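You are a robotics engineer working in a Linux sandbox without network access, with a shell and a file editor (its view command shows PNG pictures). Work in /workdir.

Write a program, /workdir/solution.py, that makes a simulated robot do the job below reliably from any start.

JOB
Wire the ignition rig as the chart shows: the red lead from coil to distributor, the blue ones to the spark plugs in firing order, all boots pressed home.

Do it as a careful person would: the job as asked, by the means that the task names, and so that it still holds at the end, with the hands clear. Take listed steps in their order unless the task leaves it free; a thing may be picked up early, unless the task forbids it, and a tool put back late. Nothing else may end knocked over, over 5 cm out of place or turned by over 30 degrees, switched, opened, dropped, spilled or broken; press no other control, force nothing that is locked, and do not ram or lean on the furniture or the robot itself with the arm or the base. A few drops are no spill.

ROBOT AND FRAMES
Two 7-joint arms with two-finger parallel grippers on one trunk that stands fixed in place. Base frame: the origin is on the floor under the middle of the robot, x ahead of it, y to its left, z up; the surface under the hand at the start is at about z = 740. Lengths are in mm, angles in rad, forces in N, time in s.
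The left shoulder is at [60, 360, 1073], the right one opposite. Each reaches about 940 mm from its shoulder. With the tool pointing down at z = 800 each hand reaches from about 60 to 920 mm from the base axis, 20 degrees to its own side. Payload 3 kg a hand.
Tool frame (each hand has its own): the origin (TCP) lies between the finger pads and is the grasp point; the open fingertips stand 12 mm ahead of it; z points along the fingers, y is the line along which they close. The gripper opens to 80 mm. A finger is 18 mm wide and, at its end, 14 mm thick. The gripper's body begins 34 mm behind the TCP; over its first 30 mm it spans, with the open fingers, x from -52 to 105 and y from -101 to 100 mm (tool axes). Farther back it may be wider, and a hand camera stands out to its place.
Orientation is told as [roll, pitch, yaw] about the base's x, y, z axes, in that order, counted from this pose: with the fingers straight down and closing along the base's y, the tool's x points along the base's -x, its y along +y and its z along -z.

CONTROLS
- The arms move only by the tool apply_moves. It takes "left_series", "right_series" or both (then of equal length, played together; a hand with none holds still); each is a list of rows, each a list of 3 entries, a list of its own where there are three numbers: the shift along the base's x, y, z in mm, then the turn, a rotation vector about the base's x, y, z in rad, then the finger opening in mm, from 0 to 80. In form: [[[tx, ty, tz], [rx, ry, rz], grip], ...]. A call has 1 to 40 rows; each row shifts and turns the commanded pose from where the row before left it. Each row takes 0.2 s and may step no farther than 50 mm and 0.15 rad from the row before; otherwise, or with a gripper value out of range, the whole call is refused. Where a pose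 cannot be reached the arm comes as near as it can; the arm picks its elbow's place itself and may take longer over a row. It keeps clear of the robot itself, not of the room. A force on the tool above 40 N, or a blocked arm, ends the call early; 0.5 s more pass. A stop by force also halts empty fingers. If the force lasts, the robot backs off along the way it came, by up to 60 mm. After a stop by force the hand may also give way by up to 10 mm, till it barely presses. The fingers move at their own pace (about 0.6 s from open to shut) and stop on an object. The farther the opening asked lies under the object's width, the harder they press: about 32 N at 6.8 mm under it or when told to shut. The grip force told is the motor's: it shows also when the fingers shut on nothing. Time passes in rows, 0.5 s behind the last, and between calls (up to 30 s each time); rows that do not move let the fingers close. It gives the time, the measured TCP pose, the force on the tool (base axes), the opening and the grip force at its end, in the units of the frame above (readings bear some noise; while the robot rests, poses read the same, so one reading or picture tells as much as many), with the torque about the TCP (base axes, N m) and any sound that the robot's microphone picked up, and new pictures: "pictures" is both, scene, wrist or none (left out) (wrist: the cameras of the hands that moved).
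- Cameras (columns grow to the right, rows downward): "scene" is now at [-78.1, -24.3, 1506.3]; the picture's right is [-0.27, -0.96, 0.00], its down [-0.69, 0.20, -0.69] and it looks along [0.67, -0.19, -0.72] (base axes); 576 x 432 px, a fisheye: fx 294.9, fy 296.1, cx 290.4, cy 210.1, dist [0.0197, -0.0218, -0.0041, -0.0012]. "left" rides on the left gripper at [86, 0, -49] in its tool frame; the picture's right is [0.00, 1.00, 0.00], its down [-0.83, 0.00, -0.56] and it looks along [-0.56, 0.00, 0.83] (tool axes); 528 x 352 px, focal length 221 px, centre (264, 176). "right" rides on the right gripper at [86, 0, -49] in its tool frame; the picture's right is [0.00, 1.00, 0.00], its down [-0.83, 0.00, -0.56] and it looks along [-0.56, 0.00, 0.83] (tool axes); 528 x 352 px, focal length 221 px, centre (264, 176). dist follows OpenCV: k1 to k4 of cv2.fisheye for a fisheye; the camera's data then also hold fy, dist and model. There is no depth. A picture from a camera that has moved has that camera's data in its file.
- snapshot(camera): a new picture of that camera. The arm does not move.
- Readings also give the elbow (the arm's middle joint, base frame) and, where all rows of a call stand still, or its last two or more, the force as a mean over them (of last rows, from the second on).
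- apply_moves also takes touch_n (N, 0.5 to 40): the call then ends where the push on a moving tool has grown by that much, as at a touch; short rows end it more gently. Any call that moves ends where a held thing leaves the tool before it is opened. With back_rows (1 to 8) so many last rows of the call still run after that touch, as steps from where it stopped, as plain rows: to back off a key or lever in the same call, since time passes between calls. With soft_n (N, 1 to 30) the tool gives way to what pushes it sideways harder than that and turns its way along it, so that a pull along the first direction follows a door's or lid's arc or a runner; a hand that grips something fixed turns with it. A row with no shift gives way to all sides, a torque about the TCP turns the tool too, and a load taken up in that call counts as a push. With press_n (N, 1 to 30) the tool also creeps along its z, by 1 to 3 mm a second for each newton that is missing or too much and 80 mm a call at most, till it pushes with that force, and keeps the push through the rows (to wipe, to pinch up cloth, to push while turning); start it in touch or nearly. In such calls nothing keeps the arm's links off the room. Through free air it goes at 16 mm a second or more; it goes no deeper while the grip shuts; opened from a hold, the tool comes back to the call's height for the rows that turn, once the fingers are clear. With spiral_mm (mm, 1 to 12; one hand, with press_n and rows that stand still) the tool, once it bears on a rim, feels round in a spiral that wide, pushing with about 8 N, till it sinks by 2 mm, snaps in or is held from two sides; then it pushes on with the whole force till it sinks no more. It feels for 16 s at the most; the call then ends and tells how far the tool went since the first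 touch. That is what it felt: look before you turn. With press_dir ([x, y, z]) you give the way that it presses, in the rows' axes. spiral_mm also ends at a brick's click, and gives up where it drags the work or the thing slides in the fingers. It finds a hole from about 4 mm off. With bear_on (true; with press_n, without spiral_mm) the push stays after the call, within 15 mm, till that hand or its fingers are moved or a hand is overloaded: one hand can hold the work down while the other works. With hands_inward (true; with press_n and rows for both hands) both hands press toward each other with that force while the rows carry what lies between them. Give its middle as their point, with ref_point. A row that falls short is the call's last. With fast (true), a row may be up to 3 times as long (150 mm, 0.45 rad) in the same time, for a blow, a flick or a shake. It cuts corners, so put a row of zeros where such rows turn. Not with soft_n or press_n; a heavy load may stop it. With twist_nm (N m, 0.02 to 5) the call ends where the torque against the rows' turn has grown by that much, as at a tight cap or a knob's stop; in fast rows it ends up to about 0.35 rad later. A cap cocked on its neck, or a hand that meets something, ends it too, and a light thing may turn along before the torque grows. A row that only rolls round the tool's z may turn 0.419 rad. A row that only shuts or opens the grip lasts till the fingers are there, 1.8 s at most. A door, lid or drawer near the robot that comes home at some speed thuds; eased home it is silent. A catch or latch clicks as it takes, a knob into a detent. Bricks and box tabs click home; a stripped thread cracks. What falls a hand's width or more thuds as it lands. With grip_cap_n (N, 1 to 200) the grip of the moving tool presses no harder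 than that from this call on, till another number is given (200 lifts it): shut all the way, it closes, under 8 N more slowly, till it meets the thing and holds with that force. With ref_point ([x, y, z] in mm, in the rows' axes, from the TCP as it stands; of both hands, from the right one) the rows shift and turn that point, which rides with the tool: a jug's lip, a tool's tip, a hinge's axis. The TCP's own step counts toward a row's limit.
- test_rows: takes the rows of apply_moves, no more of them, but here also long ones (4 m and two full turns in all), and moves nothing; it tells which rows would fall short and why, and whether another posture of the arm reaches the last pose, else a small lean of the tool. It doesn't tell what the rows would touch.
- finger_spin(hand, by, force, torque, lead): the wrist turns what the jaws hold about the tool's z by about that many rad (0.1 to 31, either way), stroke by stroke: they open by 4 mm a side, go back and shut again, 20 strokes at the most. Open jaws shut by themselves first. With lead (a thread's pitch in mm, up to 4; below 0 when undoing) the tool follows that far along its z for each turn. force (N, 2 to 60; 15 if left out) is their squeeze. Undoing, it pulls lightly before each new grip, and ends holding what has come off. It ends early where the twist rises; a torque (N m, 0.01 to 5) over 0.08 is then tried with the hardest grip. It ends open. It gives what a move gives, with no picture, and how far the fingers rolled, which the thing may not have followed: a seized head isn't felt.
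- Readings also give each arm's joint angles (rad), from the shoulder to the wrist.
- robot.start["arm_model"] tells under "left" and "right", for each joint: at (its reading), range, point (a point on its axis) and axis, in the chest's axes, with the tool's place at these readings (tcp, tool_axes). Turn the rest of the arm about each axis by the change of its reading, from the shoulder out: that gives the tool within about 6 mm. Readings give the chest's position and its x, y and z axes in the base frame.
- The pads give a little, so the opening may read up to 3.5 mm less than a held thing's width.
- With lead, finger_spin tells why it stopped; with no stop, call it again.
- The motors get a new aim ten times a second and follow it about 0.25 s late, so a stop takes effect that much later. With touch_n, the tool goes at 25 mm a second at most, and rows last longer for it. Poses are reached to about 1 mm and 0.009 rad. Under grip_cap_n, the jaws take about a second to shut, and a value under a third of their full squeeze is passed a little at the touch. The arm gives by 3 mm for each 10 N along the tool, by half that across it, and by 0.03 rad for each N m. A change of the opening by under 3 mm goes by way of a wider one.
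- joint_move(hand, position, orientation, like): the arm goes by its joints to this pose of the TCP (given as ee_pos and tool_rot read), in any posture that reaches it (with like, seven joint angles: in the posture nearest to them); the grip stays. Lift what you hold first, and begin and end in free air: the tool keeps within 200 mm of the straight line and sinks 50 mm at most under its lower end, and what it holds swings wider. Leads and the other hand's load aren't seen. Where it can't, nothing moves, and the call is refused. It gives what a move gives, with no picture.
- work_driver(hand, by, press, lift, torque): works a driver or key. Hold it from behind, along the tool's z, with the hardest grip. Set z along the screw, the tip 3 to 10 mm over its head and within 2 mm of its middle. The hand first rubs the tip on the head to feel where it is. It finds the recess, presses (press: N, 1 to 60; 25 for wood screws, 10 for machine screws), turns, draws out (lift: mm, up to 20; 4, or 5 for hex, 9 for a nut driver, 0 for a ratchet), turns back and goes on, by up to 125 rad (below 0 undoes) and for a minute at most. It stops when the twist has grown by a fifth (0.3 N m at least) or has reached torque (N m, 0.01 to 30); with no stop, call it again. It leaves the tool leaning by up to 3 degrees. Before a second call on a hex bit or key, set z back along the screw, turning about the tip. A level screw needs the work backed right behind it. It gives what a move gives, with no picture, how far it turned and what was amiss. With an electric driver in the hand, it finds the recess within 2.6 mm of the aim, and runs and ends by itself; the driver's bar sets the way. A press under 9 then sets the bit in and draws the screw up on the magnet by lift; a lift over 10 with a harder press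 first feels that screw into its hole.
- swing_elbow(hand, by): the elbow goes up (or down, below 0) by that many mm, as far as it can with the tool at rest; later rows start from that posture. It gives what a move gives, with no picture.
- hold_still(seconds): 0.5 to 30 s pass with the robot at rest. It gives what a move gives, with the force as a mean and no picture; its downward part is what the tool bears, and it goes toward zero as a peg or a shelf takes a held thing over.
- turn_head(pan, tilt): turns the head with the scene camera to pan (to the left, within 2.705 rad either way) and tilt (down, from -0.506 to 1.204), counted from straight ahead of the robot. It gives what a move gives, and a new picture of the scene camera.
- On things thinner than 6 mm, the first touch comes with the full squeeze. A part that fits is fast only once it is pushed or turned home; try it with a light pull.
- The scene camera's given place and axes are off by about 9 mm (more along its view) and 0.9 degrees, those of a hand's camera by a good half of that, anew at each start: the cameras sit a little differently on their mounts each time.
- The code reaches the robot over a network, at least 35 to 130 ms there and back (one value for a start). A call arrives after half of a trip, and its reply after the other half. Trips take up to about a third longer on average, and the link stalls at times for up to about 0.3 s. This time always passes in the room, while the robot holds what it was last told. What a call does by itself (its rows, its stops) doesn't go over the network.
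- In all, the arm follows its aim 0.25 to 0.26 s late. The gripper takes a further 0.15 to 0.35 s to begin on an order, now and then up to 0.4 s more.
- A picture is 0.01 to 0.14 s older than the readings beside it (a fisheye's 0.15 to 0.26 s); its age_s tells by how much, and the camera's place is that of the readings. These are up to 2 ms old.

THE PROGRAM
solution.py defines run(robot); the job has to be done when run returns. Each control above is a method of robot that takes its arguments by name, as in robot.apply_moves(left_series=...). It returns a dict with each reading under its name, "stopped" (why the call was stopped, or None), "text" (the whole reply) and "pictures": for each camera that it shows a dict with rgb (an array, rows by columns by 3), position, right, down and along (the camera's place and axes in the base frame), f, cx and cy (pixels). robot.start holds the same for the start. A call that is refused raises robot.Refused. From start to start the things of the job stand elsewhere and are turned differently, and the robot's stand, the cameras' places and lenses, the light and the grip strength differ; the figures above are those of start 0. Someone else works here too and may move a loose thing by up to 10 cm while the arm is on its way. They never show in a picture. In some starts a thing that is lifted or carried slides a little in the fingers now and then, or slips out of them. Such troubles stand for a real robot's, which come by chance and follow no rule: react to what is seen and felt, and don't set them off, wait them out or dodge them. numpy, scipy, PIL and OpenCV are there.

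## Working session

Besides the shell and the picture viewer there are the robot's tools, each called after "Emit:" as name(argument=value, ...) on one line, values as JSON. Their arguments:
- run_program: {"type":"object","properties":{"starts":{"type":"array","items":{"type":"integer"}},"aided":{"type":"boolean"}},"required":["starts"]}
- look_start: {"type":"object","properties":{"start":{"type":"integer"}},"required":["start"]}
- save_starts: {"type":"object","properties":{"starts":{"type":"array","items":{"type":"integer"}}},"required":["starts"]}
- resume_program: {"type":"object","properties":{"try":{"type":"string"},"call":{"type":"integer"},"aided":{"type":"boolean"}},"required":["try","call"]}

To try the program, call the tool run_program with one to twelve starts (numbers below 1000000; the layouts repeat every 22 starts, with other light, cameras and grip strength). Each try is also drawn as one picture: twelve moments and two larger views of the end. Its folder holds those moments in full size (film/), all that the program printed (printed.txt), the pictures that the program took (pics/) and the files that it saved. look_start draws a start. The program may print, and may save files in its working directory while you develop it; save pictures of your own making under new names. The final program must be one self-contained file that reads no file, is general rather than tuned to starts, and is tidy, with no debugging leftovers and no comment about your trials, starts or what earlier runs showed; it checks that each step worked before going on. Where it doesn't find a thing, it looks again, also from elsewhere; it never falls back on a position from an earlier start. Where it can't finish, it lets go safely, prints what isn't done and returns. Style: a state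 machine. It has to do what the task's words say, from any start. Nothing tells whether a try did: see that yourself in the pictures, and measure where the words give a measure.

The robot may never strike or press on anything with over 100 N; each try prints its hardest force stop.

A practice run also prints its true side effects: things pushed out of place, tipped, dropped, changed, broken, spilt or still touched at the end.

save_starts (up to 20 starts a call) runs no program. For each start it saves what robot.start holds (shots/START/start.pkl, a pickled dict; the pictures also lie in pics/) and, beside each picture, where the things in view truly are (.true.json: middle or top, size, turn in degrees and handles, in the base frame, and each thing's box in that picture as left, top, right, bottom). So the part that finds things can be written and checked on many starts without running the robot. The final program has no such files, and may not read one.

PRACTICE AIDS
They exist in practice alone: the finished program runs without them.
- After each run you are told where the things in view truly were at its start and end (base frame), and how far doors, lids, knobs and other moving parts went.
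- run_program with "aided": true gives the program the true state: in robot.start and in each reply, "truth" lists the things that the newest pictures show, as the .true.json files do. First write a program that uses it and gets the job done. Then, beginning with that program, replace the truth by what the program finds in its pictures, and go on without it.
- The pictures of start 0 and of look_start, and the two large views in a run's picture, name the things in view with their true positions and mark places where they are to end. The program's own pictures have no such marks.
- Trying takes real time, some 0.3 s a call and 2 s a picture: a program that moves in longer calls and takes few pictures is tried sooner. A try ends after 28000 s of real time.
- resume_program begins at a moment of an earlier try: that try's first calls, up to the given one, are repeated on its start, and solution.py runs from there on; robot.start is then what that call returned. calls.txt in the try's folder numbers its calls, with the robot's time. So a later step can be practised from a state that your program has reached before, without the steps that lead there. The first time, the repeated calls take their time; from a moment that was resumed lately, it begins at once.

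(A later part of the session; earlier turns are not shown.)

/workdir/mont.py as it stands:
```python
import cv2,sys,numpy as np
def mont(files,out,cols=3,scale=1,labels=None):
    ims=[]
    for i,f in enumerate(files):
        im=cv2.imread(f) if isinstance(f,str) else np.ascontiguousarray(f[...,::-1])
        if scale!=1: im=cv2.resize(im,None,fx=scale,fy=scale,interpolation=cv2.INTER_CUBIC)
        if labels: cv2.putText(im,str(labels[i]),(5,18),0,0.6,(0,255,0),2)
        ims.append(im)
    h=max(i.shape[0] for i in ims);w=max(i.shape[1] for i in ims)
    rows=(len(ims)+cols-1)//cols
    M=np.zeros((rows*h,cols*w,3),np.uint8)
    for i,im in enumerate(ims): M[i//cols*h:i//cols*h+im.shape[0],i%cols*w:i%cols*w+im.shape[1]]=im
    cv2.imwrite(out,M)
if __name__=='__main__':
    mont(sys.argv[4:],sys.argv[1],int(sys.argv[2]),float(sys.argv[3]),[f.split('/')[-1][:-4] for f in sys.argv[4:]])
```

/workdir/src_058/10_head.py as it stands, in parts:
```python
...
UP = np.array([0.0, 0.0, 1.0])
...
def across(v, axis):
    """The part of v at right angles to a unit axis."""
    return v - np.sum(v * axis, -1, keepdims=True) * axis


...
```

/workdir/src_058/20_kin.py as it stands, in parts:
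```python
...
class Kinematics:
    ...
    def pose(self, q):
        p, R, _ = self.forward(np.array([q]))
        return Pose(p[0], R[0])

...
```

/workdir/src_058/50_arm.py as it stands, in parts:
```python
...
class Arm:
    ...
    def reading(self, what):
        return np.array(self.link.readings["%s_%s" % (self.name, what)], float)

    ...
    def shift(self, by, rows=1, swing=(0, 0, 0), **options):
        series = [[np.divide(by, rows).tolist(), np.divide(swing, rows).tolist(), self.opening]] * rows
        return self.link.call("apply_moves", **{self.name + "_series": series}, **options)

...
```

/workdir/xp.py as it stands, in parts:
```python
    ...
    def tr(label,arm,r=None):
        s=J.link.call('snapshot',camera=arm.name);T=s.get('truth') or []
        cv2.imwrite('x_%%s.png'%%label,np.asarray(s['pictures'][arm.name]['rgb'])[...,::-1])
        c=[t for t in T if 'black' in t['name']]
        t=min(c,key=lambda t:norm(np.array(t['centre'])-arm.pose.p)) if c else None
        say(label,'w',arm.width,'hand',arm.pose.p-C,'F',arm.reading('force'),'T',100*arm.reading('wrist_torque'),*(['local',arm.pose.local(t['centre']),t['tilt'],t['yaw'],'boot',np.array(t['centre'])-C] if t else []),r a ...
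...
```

Emit:
resume_program(try="058_start144", call=822, aided=true)

```text
start 144: the program ran to its end; ended at 1292 s after 5 calls; force stops 0; side effects: ig lead0 a is still touched; ig lead4 a is still touched; picture: runs/059_start144/film.png
truly, at the start (base frame, mm): blue ignition lead middle [559.0, 184.0, 744.0]; black tower boot middle [691.0, 223.0, 749.0], turned -61.0 degrees; orange plug boot middle [650.0, 276.0, 748.0], turned -60.0 degrees; blue ignition lead middle [466.0, 135.0, 747.0]; black tower boot middle [563.0, 35.0, 749.0], turned -123.0 degrees; orange plug boot middle [589.0, 100.0, 750.0], turned -121.0 degrees; blue ignition lead middle [523.0, 30.0, 746.0]; black tower boot middle [654.0, -16.0, 749.0], turned -91.0 degrees; orange plug boot middle [648.0, 50.0, 748.0], turned -93.0 degrees; blue ignition lead middle [489.0, -130.0, 744.0]; black tower boot middle [624.0, -156.0, 749.0], turned -87.0 degrees; orange plug boot middle [613.0, -90.0, 748.0], turned -87.0 degrees; red ignition lead middle [521.0, -317.0, 744.0]; black tower boot middle [655.0, -315.0, 749.0], turned -75.0 degrees; black tower boot middle [638.0, -251.0, 749.0], turned -75.0 degrees; wiring chart middle [910.0, 19.0, 873.0], turned -88.0 degrees
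truly, at the end (base frame, mm): blue ignition lead middle [610.0, -41.0, 875.0]; black tower boot middle [731.0, -124.0, 866.0], turned 161.0 degrees; orange plug boot middle [660.0, 27.0, 785.0], turned -90.0 degrees; blue ignition lead middle [482.0, 104.0, 755.0]; black tower boot middle [441.0, -65.0, 749.0], turned -179.0 degrees; orange plug boot middle [660.0, 119.0, 785.0], turned -90.0 degrees; blue ignition lead middle [632.0, -1.0, 855.0]; black tower boot middle [729.0, -86.0, 861.0], turned 29.0 degrees; orange plug boot middle [660.0, 73.0, 785.0], turned -91.0 degrees; blue ignition lead middle [591.0, 17.0, 850.0]; black tower boot middle [684.0, -87.0, 860.0], turned -1.0 degrees; orange plug boot middle [660.0, 165.0, 785.0], turned -88.0 degrees; red ignition lead middle [598.0, -144.0, 862.0]; black tower boot middle [706.0, -110.0, 860.0], turned 177.0 degrees; wiring chart middle [910.0, 19.0, 873.0], turned -88.0 degrees; car battery middle [910.0, -500.0, 835.0], turned -96.0 degrees
```

Emit:
resume_program(try="058_start149", call=1138, aided=true)

```text
start 149: the program ran to its end; ended at 1739 s after 5 calls; force stops 0; side effects: ig lead0 a is still touched; picture: runs/060_start149/film.png
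truly, at the start (base frame, mm): blue ignition lead middle [425.0, 229.0, 744.0]; black tower boot middle [551.0, 177.0, 749.0], turned -99.0 degrees; orange plug boot middle [554.0, 243.0, 748.0], turned -99.0 degrees; blue ignition lead middle [464.0, 58.0, 744.0]; black tower boot middle [599.0, 41.0, 749.0], turned -83.0 degrees; orange plug boot middle [585.0, 106.0, 748.0], turned -83.0 degrees; blue ignition lead middle [431.0, -44.0, 744.0]; black tower boot middle [562.0, -83.0, 749.0], turned -93.0 degrees; orange plug boot middle [559.0, -17.0, 748.0], turned -93.0 degrees; blue ignition lead middle [581.0, -211.0, 745.0]; black tower boot middle [595.0, -77.0, 750.0], turned 161.0 degrees; orange plug boot middle [637.0, -96.0, 749.0], turned 169.0 degrees; red ignition lead middle [634.0, -391.0, 744.0]; black tower boot middle [693.0, -277.0, 749.0], turned -13.0 degrees; black tower boot middle [660.0, -261.0, 749.0], turned -24.0 degrees; wiring chart middle [905.0, 104.0, 873.0], turned -91.0 degrees
truly, at the end (base frame, mm): blue ignition lead middle [632.0, -58.0, 862.0]; black tower boot middle [722.0, -164.0, 794.0], turned 158.0 degrees; orange plug boot middle [660.0, 27.0, 785.0], turned -90.0 degrees; blue ignition lead middle [637.0, -13.0, 854.0]; black tower boot middle [729.0, -87.0, 860.0], turned 13.0 degrees; orange plug boot middle [660.0, 73.0, 785.0], turned -90.0 degrees; blue ignition lead middle [595.0, 13.0, 848.0]; black tower boot middle [684.0, -87.0, 860.0], turned -3.0 degrees; orange plug boot middle [660.0, 164.0, 785.0], turned -88.0 degrees; blue ignition lead middle [482.0, 106.0, 755.0]; black tower boot middle [441.0, -63.0, 749.0], turned -178.0 degrees; orange plug boot middle [660.0, 119.0, 785.0], turned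 -90.0 degrees; red ignition lead middle [600.0, -146.0, 865.0]; black tower boot middle [707.0, -110.0, 860.0], turned 178.0 degrees; black tower boot middle [666.0, -230.0, 785.0], turned -92.0 degrees; wiring chart middle [905.0, 104.0, 873.0], turned -91.0 degrees
```

```bash
cd /workdir; cat runs/059_*/log.txt runs/060_*/log.txt; python mont.py v/b.png 3 1 runs/059_*/x_*.png runs/060_*/x_*.png
```

```text
0 w 17.3 hand [ 21.8 -29.7 144.5] F [-1.2  0.3  3.7] T [ 1. -4. 10.] local [-2.9 -0.3 11.3] 33 160.0 boot [ 23.  -19.3 139.3] None None
1spiral w 17.3 hand [ 23.3 -24.5 132. ] F [1.1 0.  1.2] T [6. 4. 2.] local [-3.5  0.1 11.7] 32 161.0 boot [ 24.  -13.3 127.3] None ['the right tool went since the first touch: [1.2, 5.3, -12.4]']
2soft w 17.3 hand [ 22.8 -25.  131. ] F [-0.5 -1.  19.7] T [15.  6.  7.] local [-3.  -0.5 11.3] 31 161.0 boot [ 24.  -14.3 126.3] None []
0 w 17.4 hand [ 22.  -29.8 144.8] F [0.1 1.  3. ] T [-1. -2.  7.] local [-0.8 -0.4  9.3] 38 160.0 boot [ 23.  -22.3 139.3] None None
1spiral w 17.4 hand [ 12.7 -61.2  67.3] F [-0.1 -3.4  9. ] T [23. -4. -1.] local [-0.1 -0.4  9.4] 30 157.0 boot [ 14.  -53.3  62.3] None ['the right tool went since the first touch: [-9.6, -31.1, -77.5]']
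2soft w 17.4 hand [ 14.4 -62.4  59.2] F [ 1.7 -2.5 19.4] T [-15.  -8.   2.] local [-0.8  0.5  9.4] 32 158.0 boot [ 15.  -54.3  54.3] None []
```

View /workdir/v/b.png

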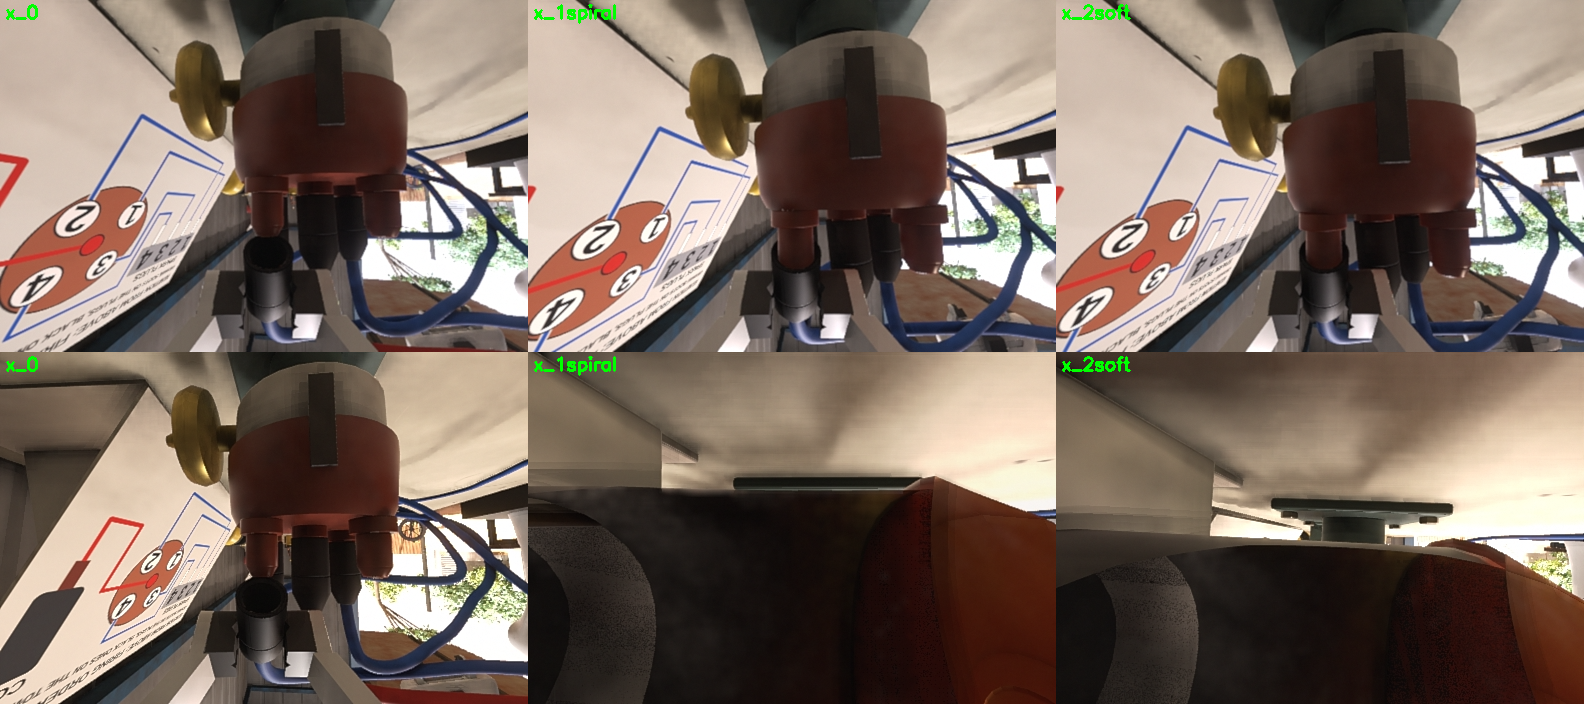

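```bash
cd /workdir && cat > b1.txt <<'E'
arm=J.arms['right'];tr('0',arm)
push=dict(press_n=22,press_dir=[0,0,-1])
if arm.link.readings['time_s']>1500: arm.shift([0,7,0],2)
tr('1spiral',arm,arm.shift([0,0,0],5,spiral_mm=5,**push))
for k in range(4):
    r=arm.shift([0,-3,0],4,**push);tr('2lever%d'%k,arm,r)
    if 'snap' in str(r.get('heard')): break
E
OMP_NUM_THREADS=1 python xp.py 058_start144 b1.txt; grep -l inhand t*.py; ls -la inhand.pkl; cat $(grep -l inhand t*.py | tail -2) | head -70
```

```text
t20.py
t21.py
-rw-r--r-- 1 agent agent 404657308 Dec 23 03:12 inhand.pkl
from lib import *
import re
data=[]
for f in sorted(glob.glob('runs/02[345]_start*/log.pkl')):
    run=f.split('/')[1];d=log(run)
    names={int(m[1]):m[2] for m in (re.match(r'E(\d+) seat (?:anew )?((?:near|far) \w+|centre|coil|plug \d)',l) for l in open('runs/%s/log.txt'%run)) if m}
    for e in d['ev']:
        if e[0] in('carried','gripped'):
            v=d['V'][e[1]];k=int(v.tag[7:])
            if k not in names: continue
            c=[t for t in v.T or [] if e[2] in t['name'] and 'boot' in t['name']]
            t=min(c,key=lambda t:norm(np.array(t['centre'])-v.tool.p)) if c else None
            if t and norm(np.array(t['centre'])-v.tool.p)>30: t=None
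            data.append(dict(run=run,k=k,kind=e[0],post=names[k],col=e[2],mouth=e[3],axis=e[4],t=t,tool=(v.tool.p,v.tool.R),w=v.width,rgb=v.rgb,cam=(v.camera.mount.p,v.camera.mount.R,v.camera.white,v.camera.f,v.camera.centre),frame=d['frame']))
pickle.dump(data,open('inhand.pkl','wb'));print(len(data),data[-1]['t'])
from lib import *
D=pickle.load(open('inhand.pkl','rb'))
def view(e):
    c=Camera.__new__(Camera);c.mount=Pose(*e['cam'][:2]);c.white,c.f,c.centre=e['cam'][2:]
    return View(c,Pose(*e['tool']),e['w'],e['rgb'])
if __name__=='__main__':
  ims=[]
  for post in ('centre','near left','far left','far right','near right'):
    E=[e for e in D if e['post']==post and e['kind']=='carried' and e['t']]
    off=np.array([Pose(*e['tool']).local(e['t']['centre'])-(e['mouth']-18*e['axis']) for e in E]);tl=np.array([e['t']['tilt'] for e in E])
    print(post,len(E),'off mean',off.mean(0),'sd',off.std(0),'tilt',np.sort(tl)[::-1][:12])
    for i in np.argsort(-tl)[[0,1,10]]:
        e=E[i];v=view(e);im=crop(v.rgb,v.pixels(v.tool.world(e['mouth']-10*e['axis'])),75,2.);cv2.putText(im,'%s %s t%d'%(e['run'][4:],post,tl[i]),(3,15),0,.5,(255,255,0));ims.append(im)
  mont([ims[3*i+j] for j in range(3) for i in range(5)],'v/a.png',5)
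```

Emit:
resume_program(try="058_start144", call=822, aided=true)

```text
start 144: the program ran to its end; ended at 1295 s after 11 calls; force stops 0; side effects: ig lead0 a is still touched; picture: runs/061_start144/film.png
truly, at the start (base frame, mm): blue ignition lead middle [559.0, 184.0, 744.0]; black tower boot middle [691.0, 223.0, 749.0], turned -61.0 degrees; orange plug boot middle [650.0, 276.0, 748.0], turned -60.0 degrees; blue ignition lead middle [466.0, 135.0, 747.0]; black tower boot middle [563.0, 35.0, 749.0], turned -123.0 degrees; orange plug boot middle [589.0, 100.0, 750.0], turned -121.0 degrees; blue ignition lead middle [523.0, 30.0, 746.0]; black tower boot middle [654.0, -16.0, 749.0], turned -91.0 degrees; orange plug boot middle [648.0, 50.0, 748.0], turned -93.0 degrees; blue ignition lead middle [489.0, -130.0, 744.0]; black tower boot middle [624.0, -156.0, 749.0], turned -87.0 degrees; orange plug boot middle [613.0, -90.0, 748.0], turned -87.0 degrees; red ignition lead middle [521.0, -317.0, 744.0]; black tower boot middle [655.0, -315.0, 749.0], turned -75.0 degrees; black tower boot middle [638.0, -251.0, 749.0], turned -75.0 degrees; wiring chart middle [910.0, 19.0, 873.0], turned -88.0 degrees
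truly, at the end (base frame, mm): blue ignition lead middle [610.0, -42.0, 876.0]; black tower boot middle [730.0, -126.0, 865.0], turned 160.0 degrees; orange plug boot middle [660.0, 27.0, 785.0], turned -90.0 degrees; blue ignition lead middle [482.0, 104.0, 755.0]; black tower boot middle [441.0, -65.0, 749.0], turned -179.0 degrees; orange plug boot middle [660.0, 119.0, 785.0], turned -90.0 degrees; blue ignition lead middle [632.0, -1.0, 855.0]; black tower boot middle [729.0, -86.0, 861.0], turned 29.0 degrees; orange plug boot middle [660.0, 73.0, 785.0], turned -91.0 degrees; blue ignition lead middle [591.0, 17.0, 850.0]; black tower boot middle [684.0, -87.0, 860.0], turned -1.0 degrees; orange plug boot middle [660.0, 165.0, 785.0], turned -88.0 degrees; red ignition lead middle [598.0, -144.0, 862.0]; black tower boot middle [706.0, -110.0, 860.0], turned 177.0 degrees; black tower boot middle [667.0, -230.0, 785.0], turned -91.0 degrees; wiring chart middle [910.0, 19.0, 873.0], turned -88.0 degrees
```

Emit:
resume_program(try="058_start149", call=1138, aided=true)

```text
start 149: the program ran to its end; ended at 1740 s after 12 calls; force stops 0; side effects: ig lead0 a is still touched; picture: runs/062_start149/film.png
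truly, at the start (base frame, mm): blue ignition lead middle [425.0, 229.0, 744.0]; black tower boot middle [551.0, 177.0, 749.0], turned -99.0 degrees; orange plug boot middle [554.0, 243.0, 748.0], turned -99.0 degrees; blue ignition lead middle [464.0, 58.0, 744.0]; black tower boot middle [599.0, 41.0, 749.0], turned -83.0 degrees; orange plug boot middle [585.0, 106.0, 748.0], turned -83.0 degrees; blue ignition lead middle [431.0, -44.0, 744.0]; black tower boot middle [562.0, -83.0, 749.0], turned -93.0 degrees; orange plug boot middle [559.0, -17.0, 748.0], turned -93.0 degrees; blue ignition lead middle [581.0, -211.0, 745.0]; black tower boot middle [595.0, -77.0, 750.0], turned 161.0 degrees; orange plug boot middle [637.0, -96.0, 749.0], turned 169.0 degrees; red ignition lead middle [634.0, -391.0, 744.0]; black tower boot middle [693.0, -277.0, 749.0], turned -13.0 degrees; black tower boot middle [660.0, -261.0, 749.0], turned -24.0 degrees; wiring chart middle [905.0, 104.0, 873.0], turned -91.0 degrees
truly, at the end (base frame, mm): blue ignition lead middle [612.0, -45.0, 875.0]; black tower boot middle [731.0, -124.0, 865.0], turned 162.0 degrees; orange plug boot middle [660.0, 27.0, 785.0], turned -90.0 degrees; blue ignition lead middle [636.0, -13.0, 852.0]; black tower boot middle [729.0, -87.0, 860.0], turned 13.0 degrees; orange plug boot middle [660.0, 73.0, 785.0], turned -90.0 degrees; blue ignition lead middle [593.0, 15.0, 846.0]; black tower boot middle [684.0, -87.0, 860.0], turned -3.0 degrees; orange plug boot middle [660.0, 164.0, 785.0], turned -88.0 degrees; blue ignition lead middle [482.0, 106.0, 755.0]; black tower boot middle [441.0, -63.0, 749.0], turned -178.0 degrees; orange plug boot middle [660.0, 119.0, 785.0], turned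 -90.0 degrees; red ignition lead middle [600.0, -146.0, 865.0]; black tower boot middle [707.0, -110.0, 860.0], turned 179.0 degrees; black tower boot middle [666.0, -230.0, 785.0], turned -92.0 degrees; wiring chart middle [905.0, 104.0, 873.0], turned -91.0 degrees
```

```bash
cd /workdir; cat runs/061_*/log.txt runs/062_*/log.txt
```

```text
0 w 17.3 hand [ 21.8 -29.7 144.5] F [-1.2  0.3  3.7] T [ 1. -4. 10.] local [-2.9 -0.3 11.3] 33 160.0 boot [ 23.  -19.3 139.3] None None
1spiral w 17.3 hand [ 23.4 -24.5 132. ] F [ 0.1 -0.4  1.7] T [5. 4. 3.] local [-3.5  0.2 11.7] 32 161.0 boot [ 24.  -13.3 127.3] None ['the right tool went since the first touch: [1.3, 5.3, -12.4]']
2lever0 w 17.3 hand [ 23.3 -24.8 131.5] F [-4.8  3.2 20.8] T [18. 14.  5.] local [-3.2  0.  12.2] 31 161.0 boot [ 24.  -13.3 126.3] None []
2lever1 w 17.3 hand [ 23.2 -25.4 130.7] F [-4.3  7.6 21.6] T [33. 12.  4.] local [-3.5 -0.1 11.5] 31 161.0 boot [ 24.  -14.3 126.3] None []
2lever2 w 17.3 hand [ 23.  -25.8 130.3] F [-2.6 12.1 20.1] T [39.  8.  5.] local [-3.2 -0.2 12.2] 30 161.0 boot [ 24.  -14.3 125.3] None []
2lever3 w 17.3 hand [ 22.9 -27.3 129.4] F [-4.9 14.  21.2] T [41.  1.  6.] local [-4.2  0.7 12. ] 26 160.0 boot [ 23.  -15.3 125.3] None []
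0 w 17.4 hand [ 22.  -29.8 144.8] F [0.1 1.  3. ] T [-1. -2.  7.] local [-0.8 -0.4  9.3] 38 160.0 boot [ 23.  -22.3 139.3] None None
1spiral w 17.4 hand [ 25.  -21.5 132.1] F [-0.1 -0.8  0.5] T [ 3. -1.  6.] local [-0.9 -0.2  9.5] 33 161.0 boot [ 25.  -13.3 127.3] None ['the right tool went since the first touch: [2.7, 1.9, -12.5]']
2lever0 w 17.4 hand [ 25.  -21.8 131.6] F [-4.8  3.6 21.4] T [15. 24. -1.] local [-0.6 -0.2 10. ] 33 162.0 boot [ 25.  -13.3 126.3] None []
2lever1 w 17.4 hand [ 24.9 -22.1 131.1] F [-5.5  7.3 21.9] T [27. 20.  0.] local [-0.5 -0.3  9.1] 32 162.0 boot [ 25.  -14.3 126.3] None []
2lever2 w 17.4 hand [ 24.8 -22.2 130.8] F [-2.7 11.8 21.5] T [40. 13. -2.] local [-0.8 -0.4  9.1] 32 162.0 boot [ 25.  -14.3 126.3] None []
2lever3 w 17.4 hand [ 24.7 -22.7 130.6] F [ 0.6 16.3 20.9] T [39.  7. -6.] local [-0.3  0.4  9.9] 31 162.0 boot [ 24.  -14.3 125.3] None []
```

```bash
cd /workdir && cat > b1.txt <<'E'
arm=J.arms['right'];tr('0',arm);home=arm.pose.p
push=dict(press_n=22,press_dir=[0,0,-1])
if arm.link.readings['time_s']>1500: arm.shift([0,7,0],2)
tr('1spiral',arm,arm.shift([0,0,0],5,spiral_mm=5,**push))
arm.shift([0,0,0],3,grip_cap_n=5);say(arm.reading('grip_force'));tr('2loose',arm)
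r=arm.shift(across(home-arm.pose.p,UP)*1.0+[0,-3,0],10,press_n=3,press_dir=[0,0,-1]);tr('3lever',arm,r)
arm.shift([0,0,0],3,grip_cap_n=200);say(arm.reading('grip_force'));tr('4tight',arm)
r=arm.shift([0,0,0],10,**push);tr('5press',arm,r)
E
OMP_NUM_THREADS=1 python xp.py 058_start144 b1.txt
```

```text
(no output)
```

Emit:
resume_program(try="058_start144", call=822, aided=true)

```text
start 144: the program ran to its end; ended at 1297 s after 11 calls; force stops 0; side effects: ig lead0 a is still touched; picture: runs/063_start144/film.png
truly, at the start (base frame, mm): blue ignition lead middle [559.0, 184.0, 744.0]; black tower boot middle [691.0, 223.0, 749.0], turned -61.0 degrees; orange plug boot middle [650.0, 276.0, 748.0], turned -60.0 degrees; blue ignition lead middle [466.0, 135.0, 747.0]; black tower boot middle [563.0, 35.0, 749.0], turned -123.0 degrees; orange plug boot middle [589.0, 100.0, 750.0], turned -121.0 degrees; blue ignition lead middle [523.0, 30.0, 746.0]; black tower boot middle [654.0, -16.0, 749.0], turned -91.0 degrees; orange plug boot middle [648.0, 50.0, 748.0], turned -93.0 degrees; blue ignition lead middle [489.0, -130.0, 744.0]; black tower boot middle [624.0, -156.0, 749.0], turned -87.0 degrees; orange plug boot middle [613.0, -90.0, 748.0], turned -87.0 degrees; red ignition lead middle [521.0, -317.0, 744.0]; black tower boot middle [655.0, -315.0, 749.0], turned -75.0 degrees; black tower boot middle [638.0, -251.0, 749.0], turned -75.0 degrees; wiring chart middle [910.0, 19.0, 873.0], turned -88.0 degrees
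truly, at the end (base frame, mm): blue ignition lead middle [610.0, -46.0, 877.0]; black tower boot middle [730.0, -128.0, 866.0], turned 159.0 degrees; orange plug boot middle [660.0, 27.0, 785.0], turned -90.0 degrees; blue ignition lead middle [482.0, 104.0, 755.0]; black tower boot middle [441.0, -65.0, 749.0], turned -179.0 degrees; orange plug boot middle [660.0, 119.0, 785.0], turned -90.0 degrees; blue ignition lead middle [632.0, -2.0, 856.0]; black tower boot middle [729.0, -86.0, 861.0], turned 29.0 degrees; orange plug boot middle [660.0, 73.0, 785.0], turned -91.0 degrees; blue ignition lead middle [591.0, 16.0, 850.0]; black tower boot middle [684.0, -87.0, 860.0], turned -1.0 degrees; orange plug boot middle [660.0, 165.0, 785.0], turned -88.0 degrees; red ignition lead middle [598.0, -143.0, 861.0]; black tower boot middle [706.0, -110.0, 860.0], turned 177.0 degrees; black tower boot middle [667.0, -230.0, 785.0], turned -91.0 degrees; wiring chart middle [910.0, 19.0, 873.0], turned -88.0 degrees
```

Emit:
resume_program(try="058_start149", call=1138, aided=true)

```text
start 149: the program ran to its end; ended at 1742 s after 12 calls; force stops 0; side effects: ig lead0 a is still touched; picture: runs/064_start149/film.png
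truly, at the start (base frame, mm): blue ignition lead middle [425.0, 229.0, 744.0]; black tower boot middle [551.0, 177.0, 749.0], turned -99.0 degrees; orange plug boot middle [554.0, 243.0, 748.0], turned -99.0 degrees; blue ignition lead middle [464.0, 58.0, 744.0]; black tower boot middle [599.0, 41.0, 749.0], turned -83.0 degrees; orange plug boot middle [585.0, 106.0, 748.0], turned -83.0 degrees; blue ignition lead middle [431.0, -44.0, 744.0]; black tower boot middle [562.0, -83.0, 749.0], turned -93.0 degrees; orange plug boot middle [559.0, -17.0, 748.0], turned -93.0 degrees; blue ignition lead middle [581.0, -211.0, 745.0]; black tower boot middle [595.0, -77.0, 750.0], turned 161.0 degrees; orange plug boot middle [637.0, -96.0, 749.0], turned 169.0 degrees; red ignition lead middle [634.0, -391.0, 744.0]; black tower boot middle [693.0, -277.0, 749.0], turned -13.0 degrees; black tower boot middle [660.0, -261.0, 749.0], turned -24.0 degrees; wiring chart middle [905.0, 104.0, 873.0], turned -91.0 degrees
truly, at the end (base frame, mm): blue ignition lead middle [613.0, -55.0, 876.0]; black tower boot middle [731.0, -130.0, 865.0], turned 158.0 degrees; orange plug boot middle [660.0, 27.0, 785.0], turned -90.0 degrees; blue ignition lead middle [636.0, -14.0, 852.0]; black tower boot middle [729.0, -87.0, 860.0], turned 13.0 degrees; orange plug boot middle [660.0, 73.0, 785.0], turned -90.0 degrees; blue ignition lead middle [593.0, 14.0, 846.0]; black tower boot middle [684.0, -87.0, 860.0], turned -3.0 degrees; orange plug boot middle [660.0, 164.0, 785.0], turned -88.0 degrees; blue ignition lead middle [482.0, 106.0, 755.0]; black tower boot middle [441.0, -63.0, 749.0], turned -178.0 degrees; orange plug boot middle [660.0, 119.0, 785.0], turned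 -90.0 degrees; red ignition lead middle [599.0, -146.0, 864.0]; black tower boot middle [706.0, -110.0, 860.0], turned 179.0 degrees; black tower boot middle [666.0, -230.0, 785.0], turned -92.0 degrees; wiring chart middle [905.0, 104.0, 873.0], turned -91.0 degrees
```

```bash
cd /workdir; cat runs/063_*/log.txt runs/064_*/log.txt; OMP_NUM_THREADS=1 python t21.py; sleep 1
```

```text
0 w 17.3 hand [ 21.8 -29.7 144.5] F [-1.2  0.3  3.7] T [ 1. -4. 10.] local [-2.9 -0.3 11.3] 33 160.0 boot [ 23.  -19.3 139.3] None None
1spiral w 17.3 hand [ 23.4 -24.4 132.1] F [1.1 0.2 1.9] T [7. 4. 2.] local [-3.4  0.2 11.6] 32 161.0 boot [ 24.  -13.3 127.3] None ['the right tool went since the first touch: [1.4, 5.4, -12.4]']
5.8
2loose w 17.9 hand [ 23.4 -24.3 132.3] F [0.1 0.7 0.9] T [0. 3. 5.] local [-3.2  0.1 11.7] 32 161.0 boot [ 24.  -13.3 127.3] None None
3lever w 18.0 hand [ 21.9 -30.7 132.1] F [0.8 4.2 3.1] T [ 2. -6.  1.] local [-6.4 -0.1 12.1] 19 159.0 boot [ 23.  -17.3 129.3] None []
35.9
4tight w 17.3 hand [ 21.6 -31.  132. ] F [0.  3.3 2.7] T [ 9. -4.  3.] local [-6.7 -0.3 12.4] 18 159.0 boot [ 23.  -17.3 129.3] None None
5press w 17.4 hand [ 22.2 -31.8 128.7] F [-3.3  1.6 20.3] T [32.  1.  7.] local [-6.6  0.2 12. ] 17 159.0 boot [ 23.  -18.3 126.3] None []
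0 w 17.4 hand [ 22.  -29.8 144.8] F [0.1 1.  3. ] T [-1. -2.  7.] local [-0.8 -0.4  9.3] 38 160.0 boot [ 23.  -22.3 139.3] None None
1spiral w 17.4 hand [ 25.  -21.5 132.1] F [-0.1 -0.8  0.5] T [ 3. -1.  6.] local [-0.9 -0.2  9.5] 33 161.0 boot [ 25.  -13.3 127.3] None ['the right tool went since the first touch: [2.7, 1.9, -12.5]']
5.8
2loose w 17.8 hand [ 24.8 -21.5 132.3] F [-0.5  0.1 -0.3] T [0. 3. 1.] local [-0.7 -0.4  9.6] 33 162.0 boot [ 25.  -13.3 127.3] None None
3lever w 18.9 hand [ 22.4 -29.7 132.3] F [3.3 3.6 3.2] T [  5. -12.   1.] local [-3.7 -0.4 10.2] 13 156.0 boot [ 23.  -19.3 129.3] None []
37.3
4tight w 17.2 hand [ 23.3 -31.  132.8] F [3.4 2.  2.9] T [  6. -12.   0.] local [-4.  -0.5 11.5] 12 158.0 boot [ 24.  -19.3 129.3] None None
5press w 17.1 hand [ 23.7 -31.6 128.6] F [-4.2  1.  20.1] T [33. -4.  3.] local [-3.8 -0.2 11.1] 11 158.0 boot [ 24.  -20.3 125.3] None []
centre 36 off mean [ 0.21  0.07 -0.41] sd [0.55 0.3  0.41] tilt [9 6 6 5 5 4 4 4 3 3 2 2]
near left 36 off mean [ 0.85 -0.07 -0.09] sd [0.66 0.39 0.7 ] tilt [34 21  8  8  6  5  4  4  4  4  4  4]
far left 35 off mean [ 1.05 -0.04 -0.65] sd [0.9  0.37 0.9 ] tilt [10  9  7  7  6  6  5  4  4  3  3  3]
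far right 35 off mean [ 0.8   0.15 -0.46] sd [0.63 0.32 0.53] tilt [7 7 5 5 4 4 4 3 3 2 2 2]
near right 35 off mean [ 0.43  0.21 -0.02] sd [0.5  0.36 0.6 ] tilt [17  6  4  4  3  2  2  2  2  1  1  1]
```

View /workdir/v/a.png

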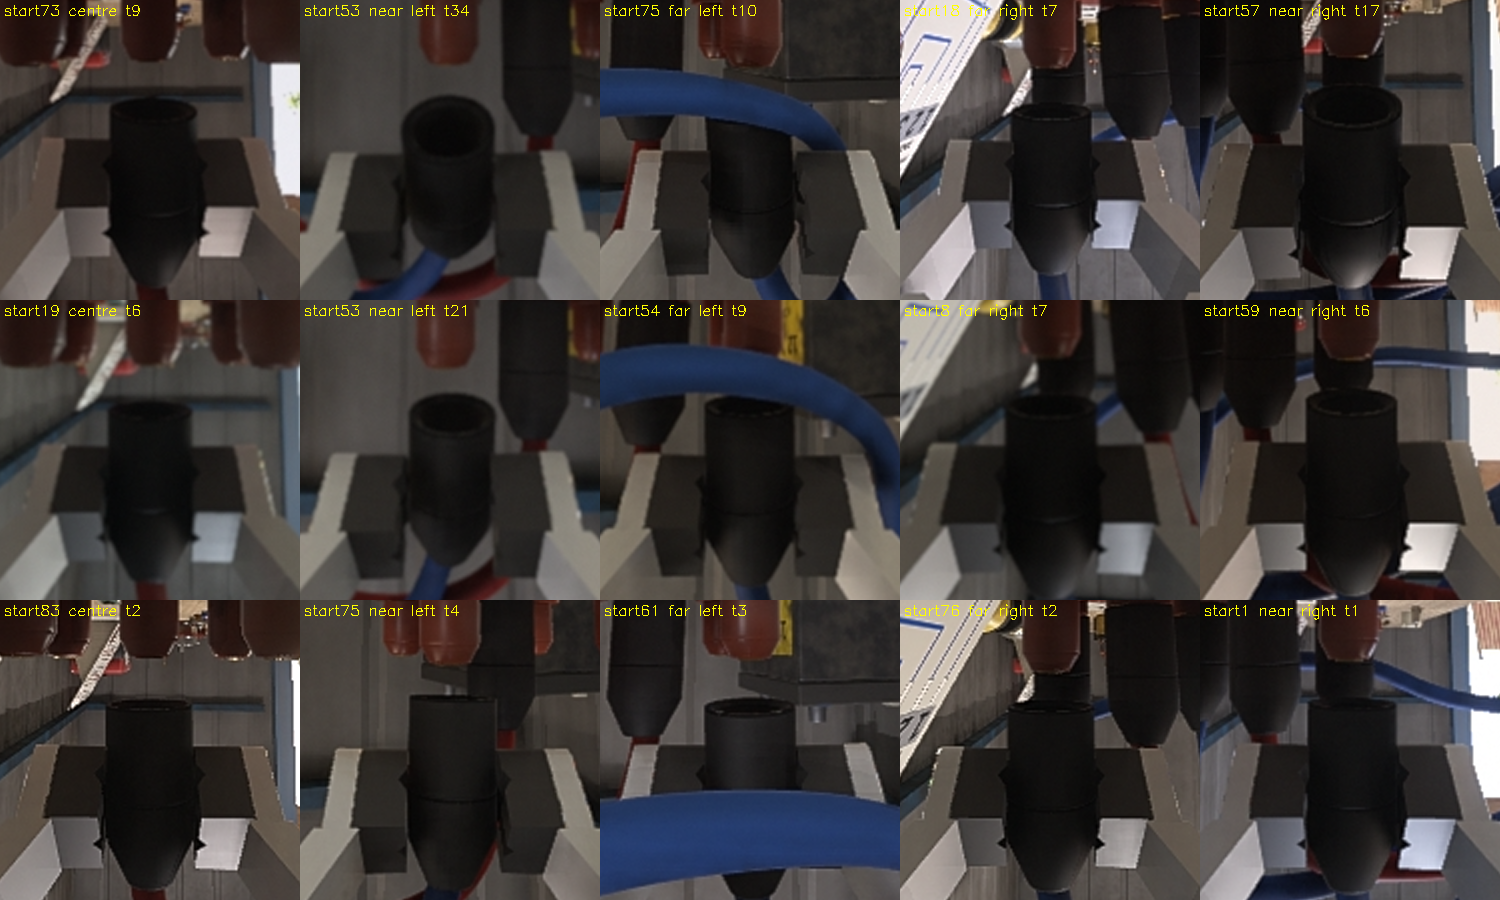

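```bash
cd /workdir; diff -r src src_058 && cat src/*.py > solution.py && python -m py_compile solution.py && grep -n -i "pickle\|open(\|imwrite\|truth\|debug\|start [0-9]\|run [0-9]" solution.py; tail -4 solution.py; md5sum solution.py
```

```text
def run(robot):
    Job(robot).run()
c0175d6090e2f090e8ce85a90983bebb  solution.py
```

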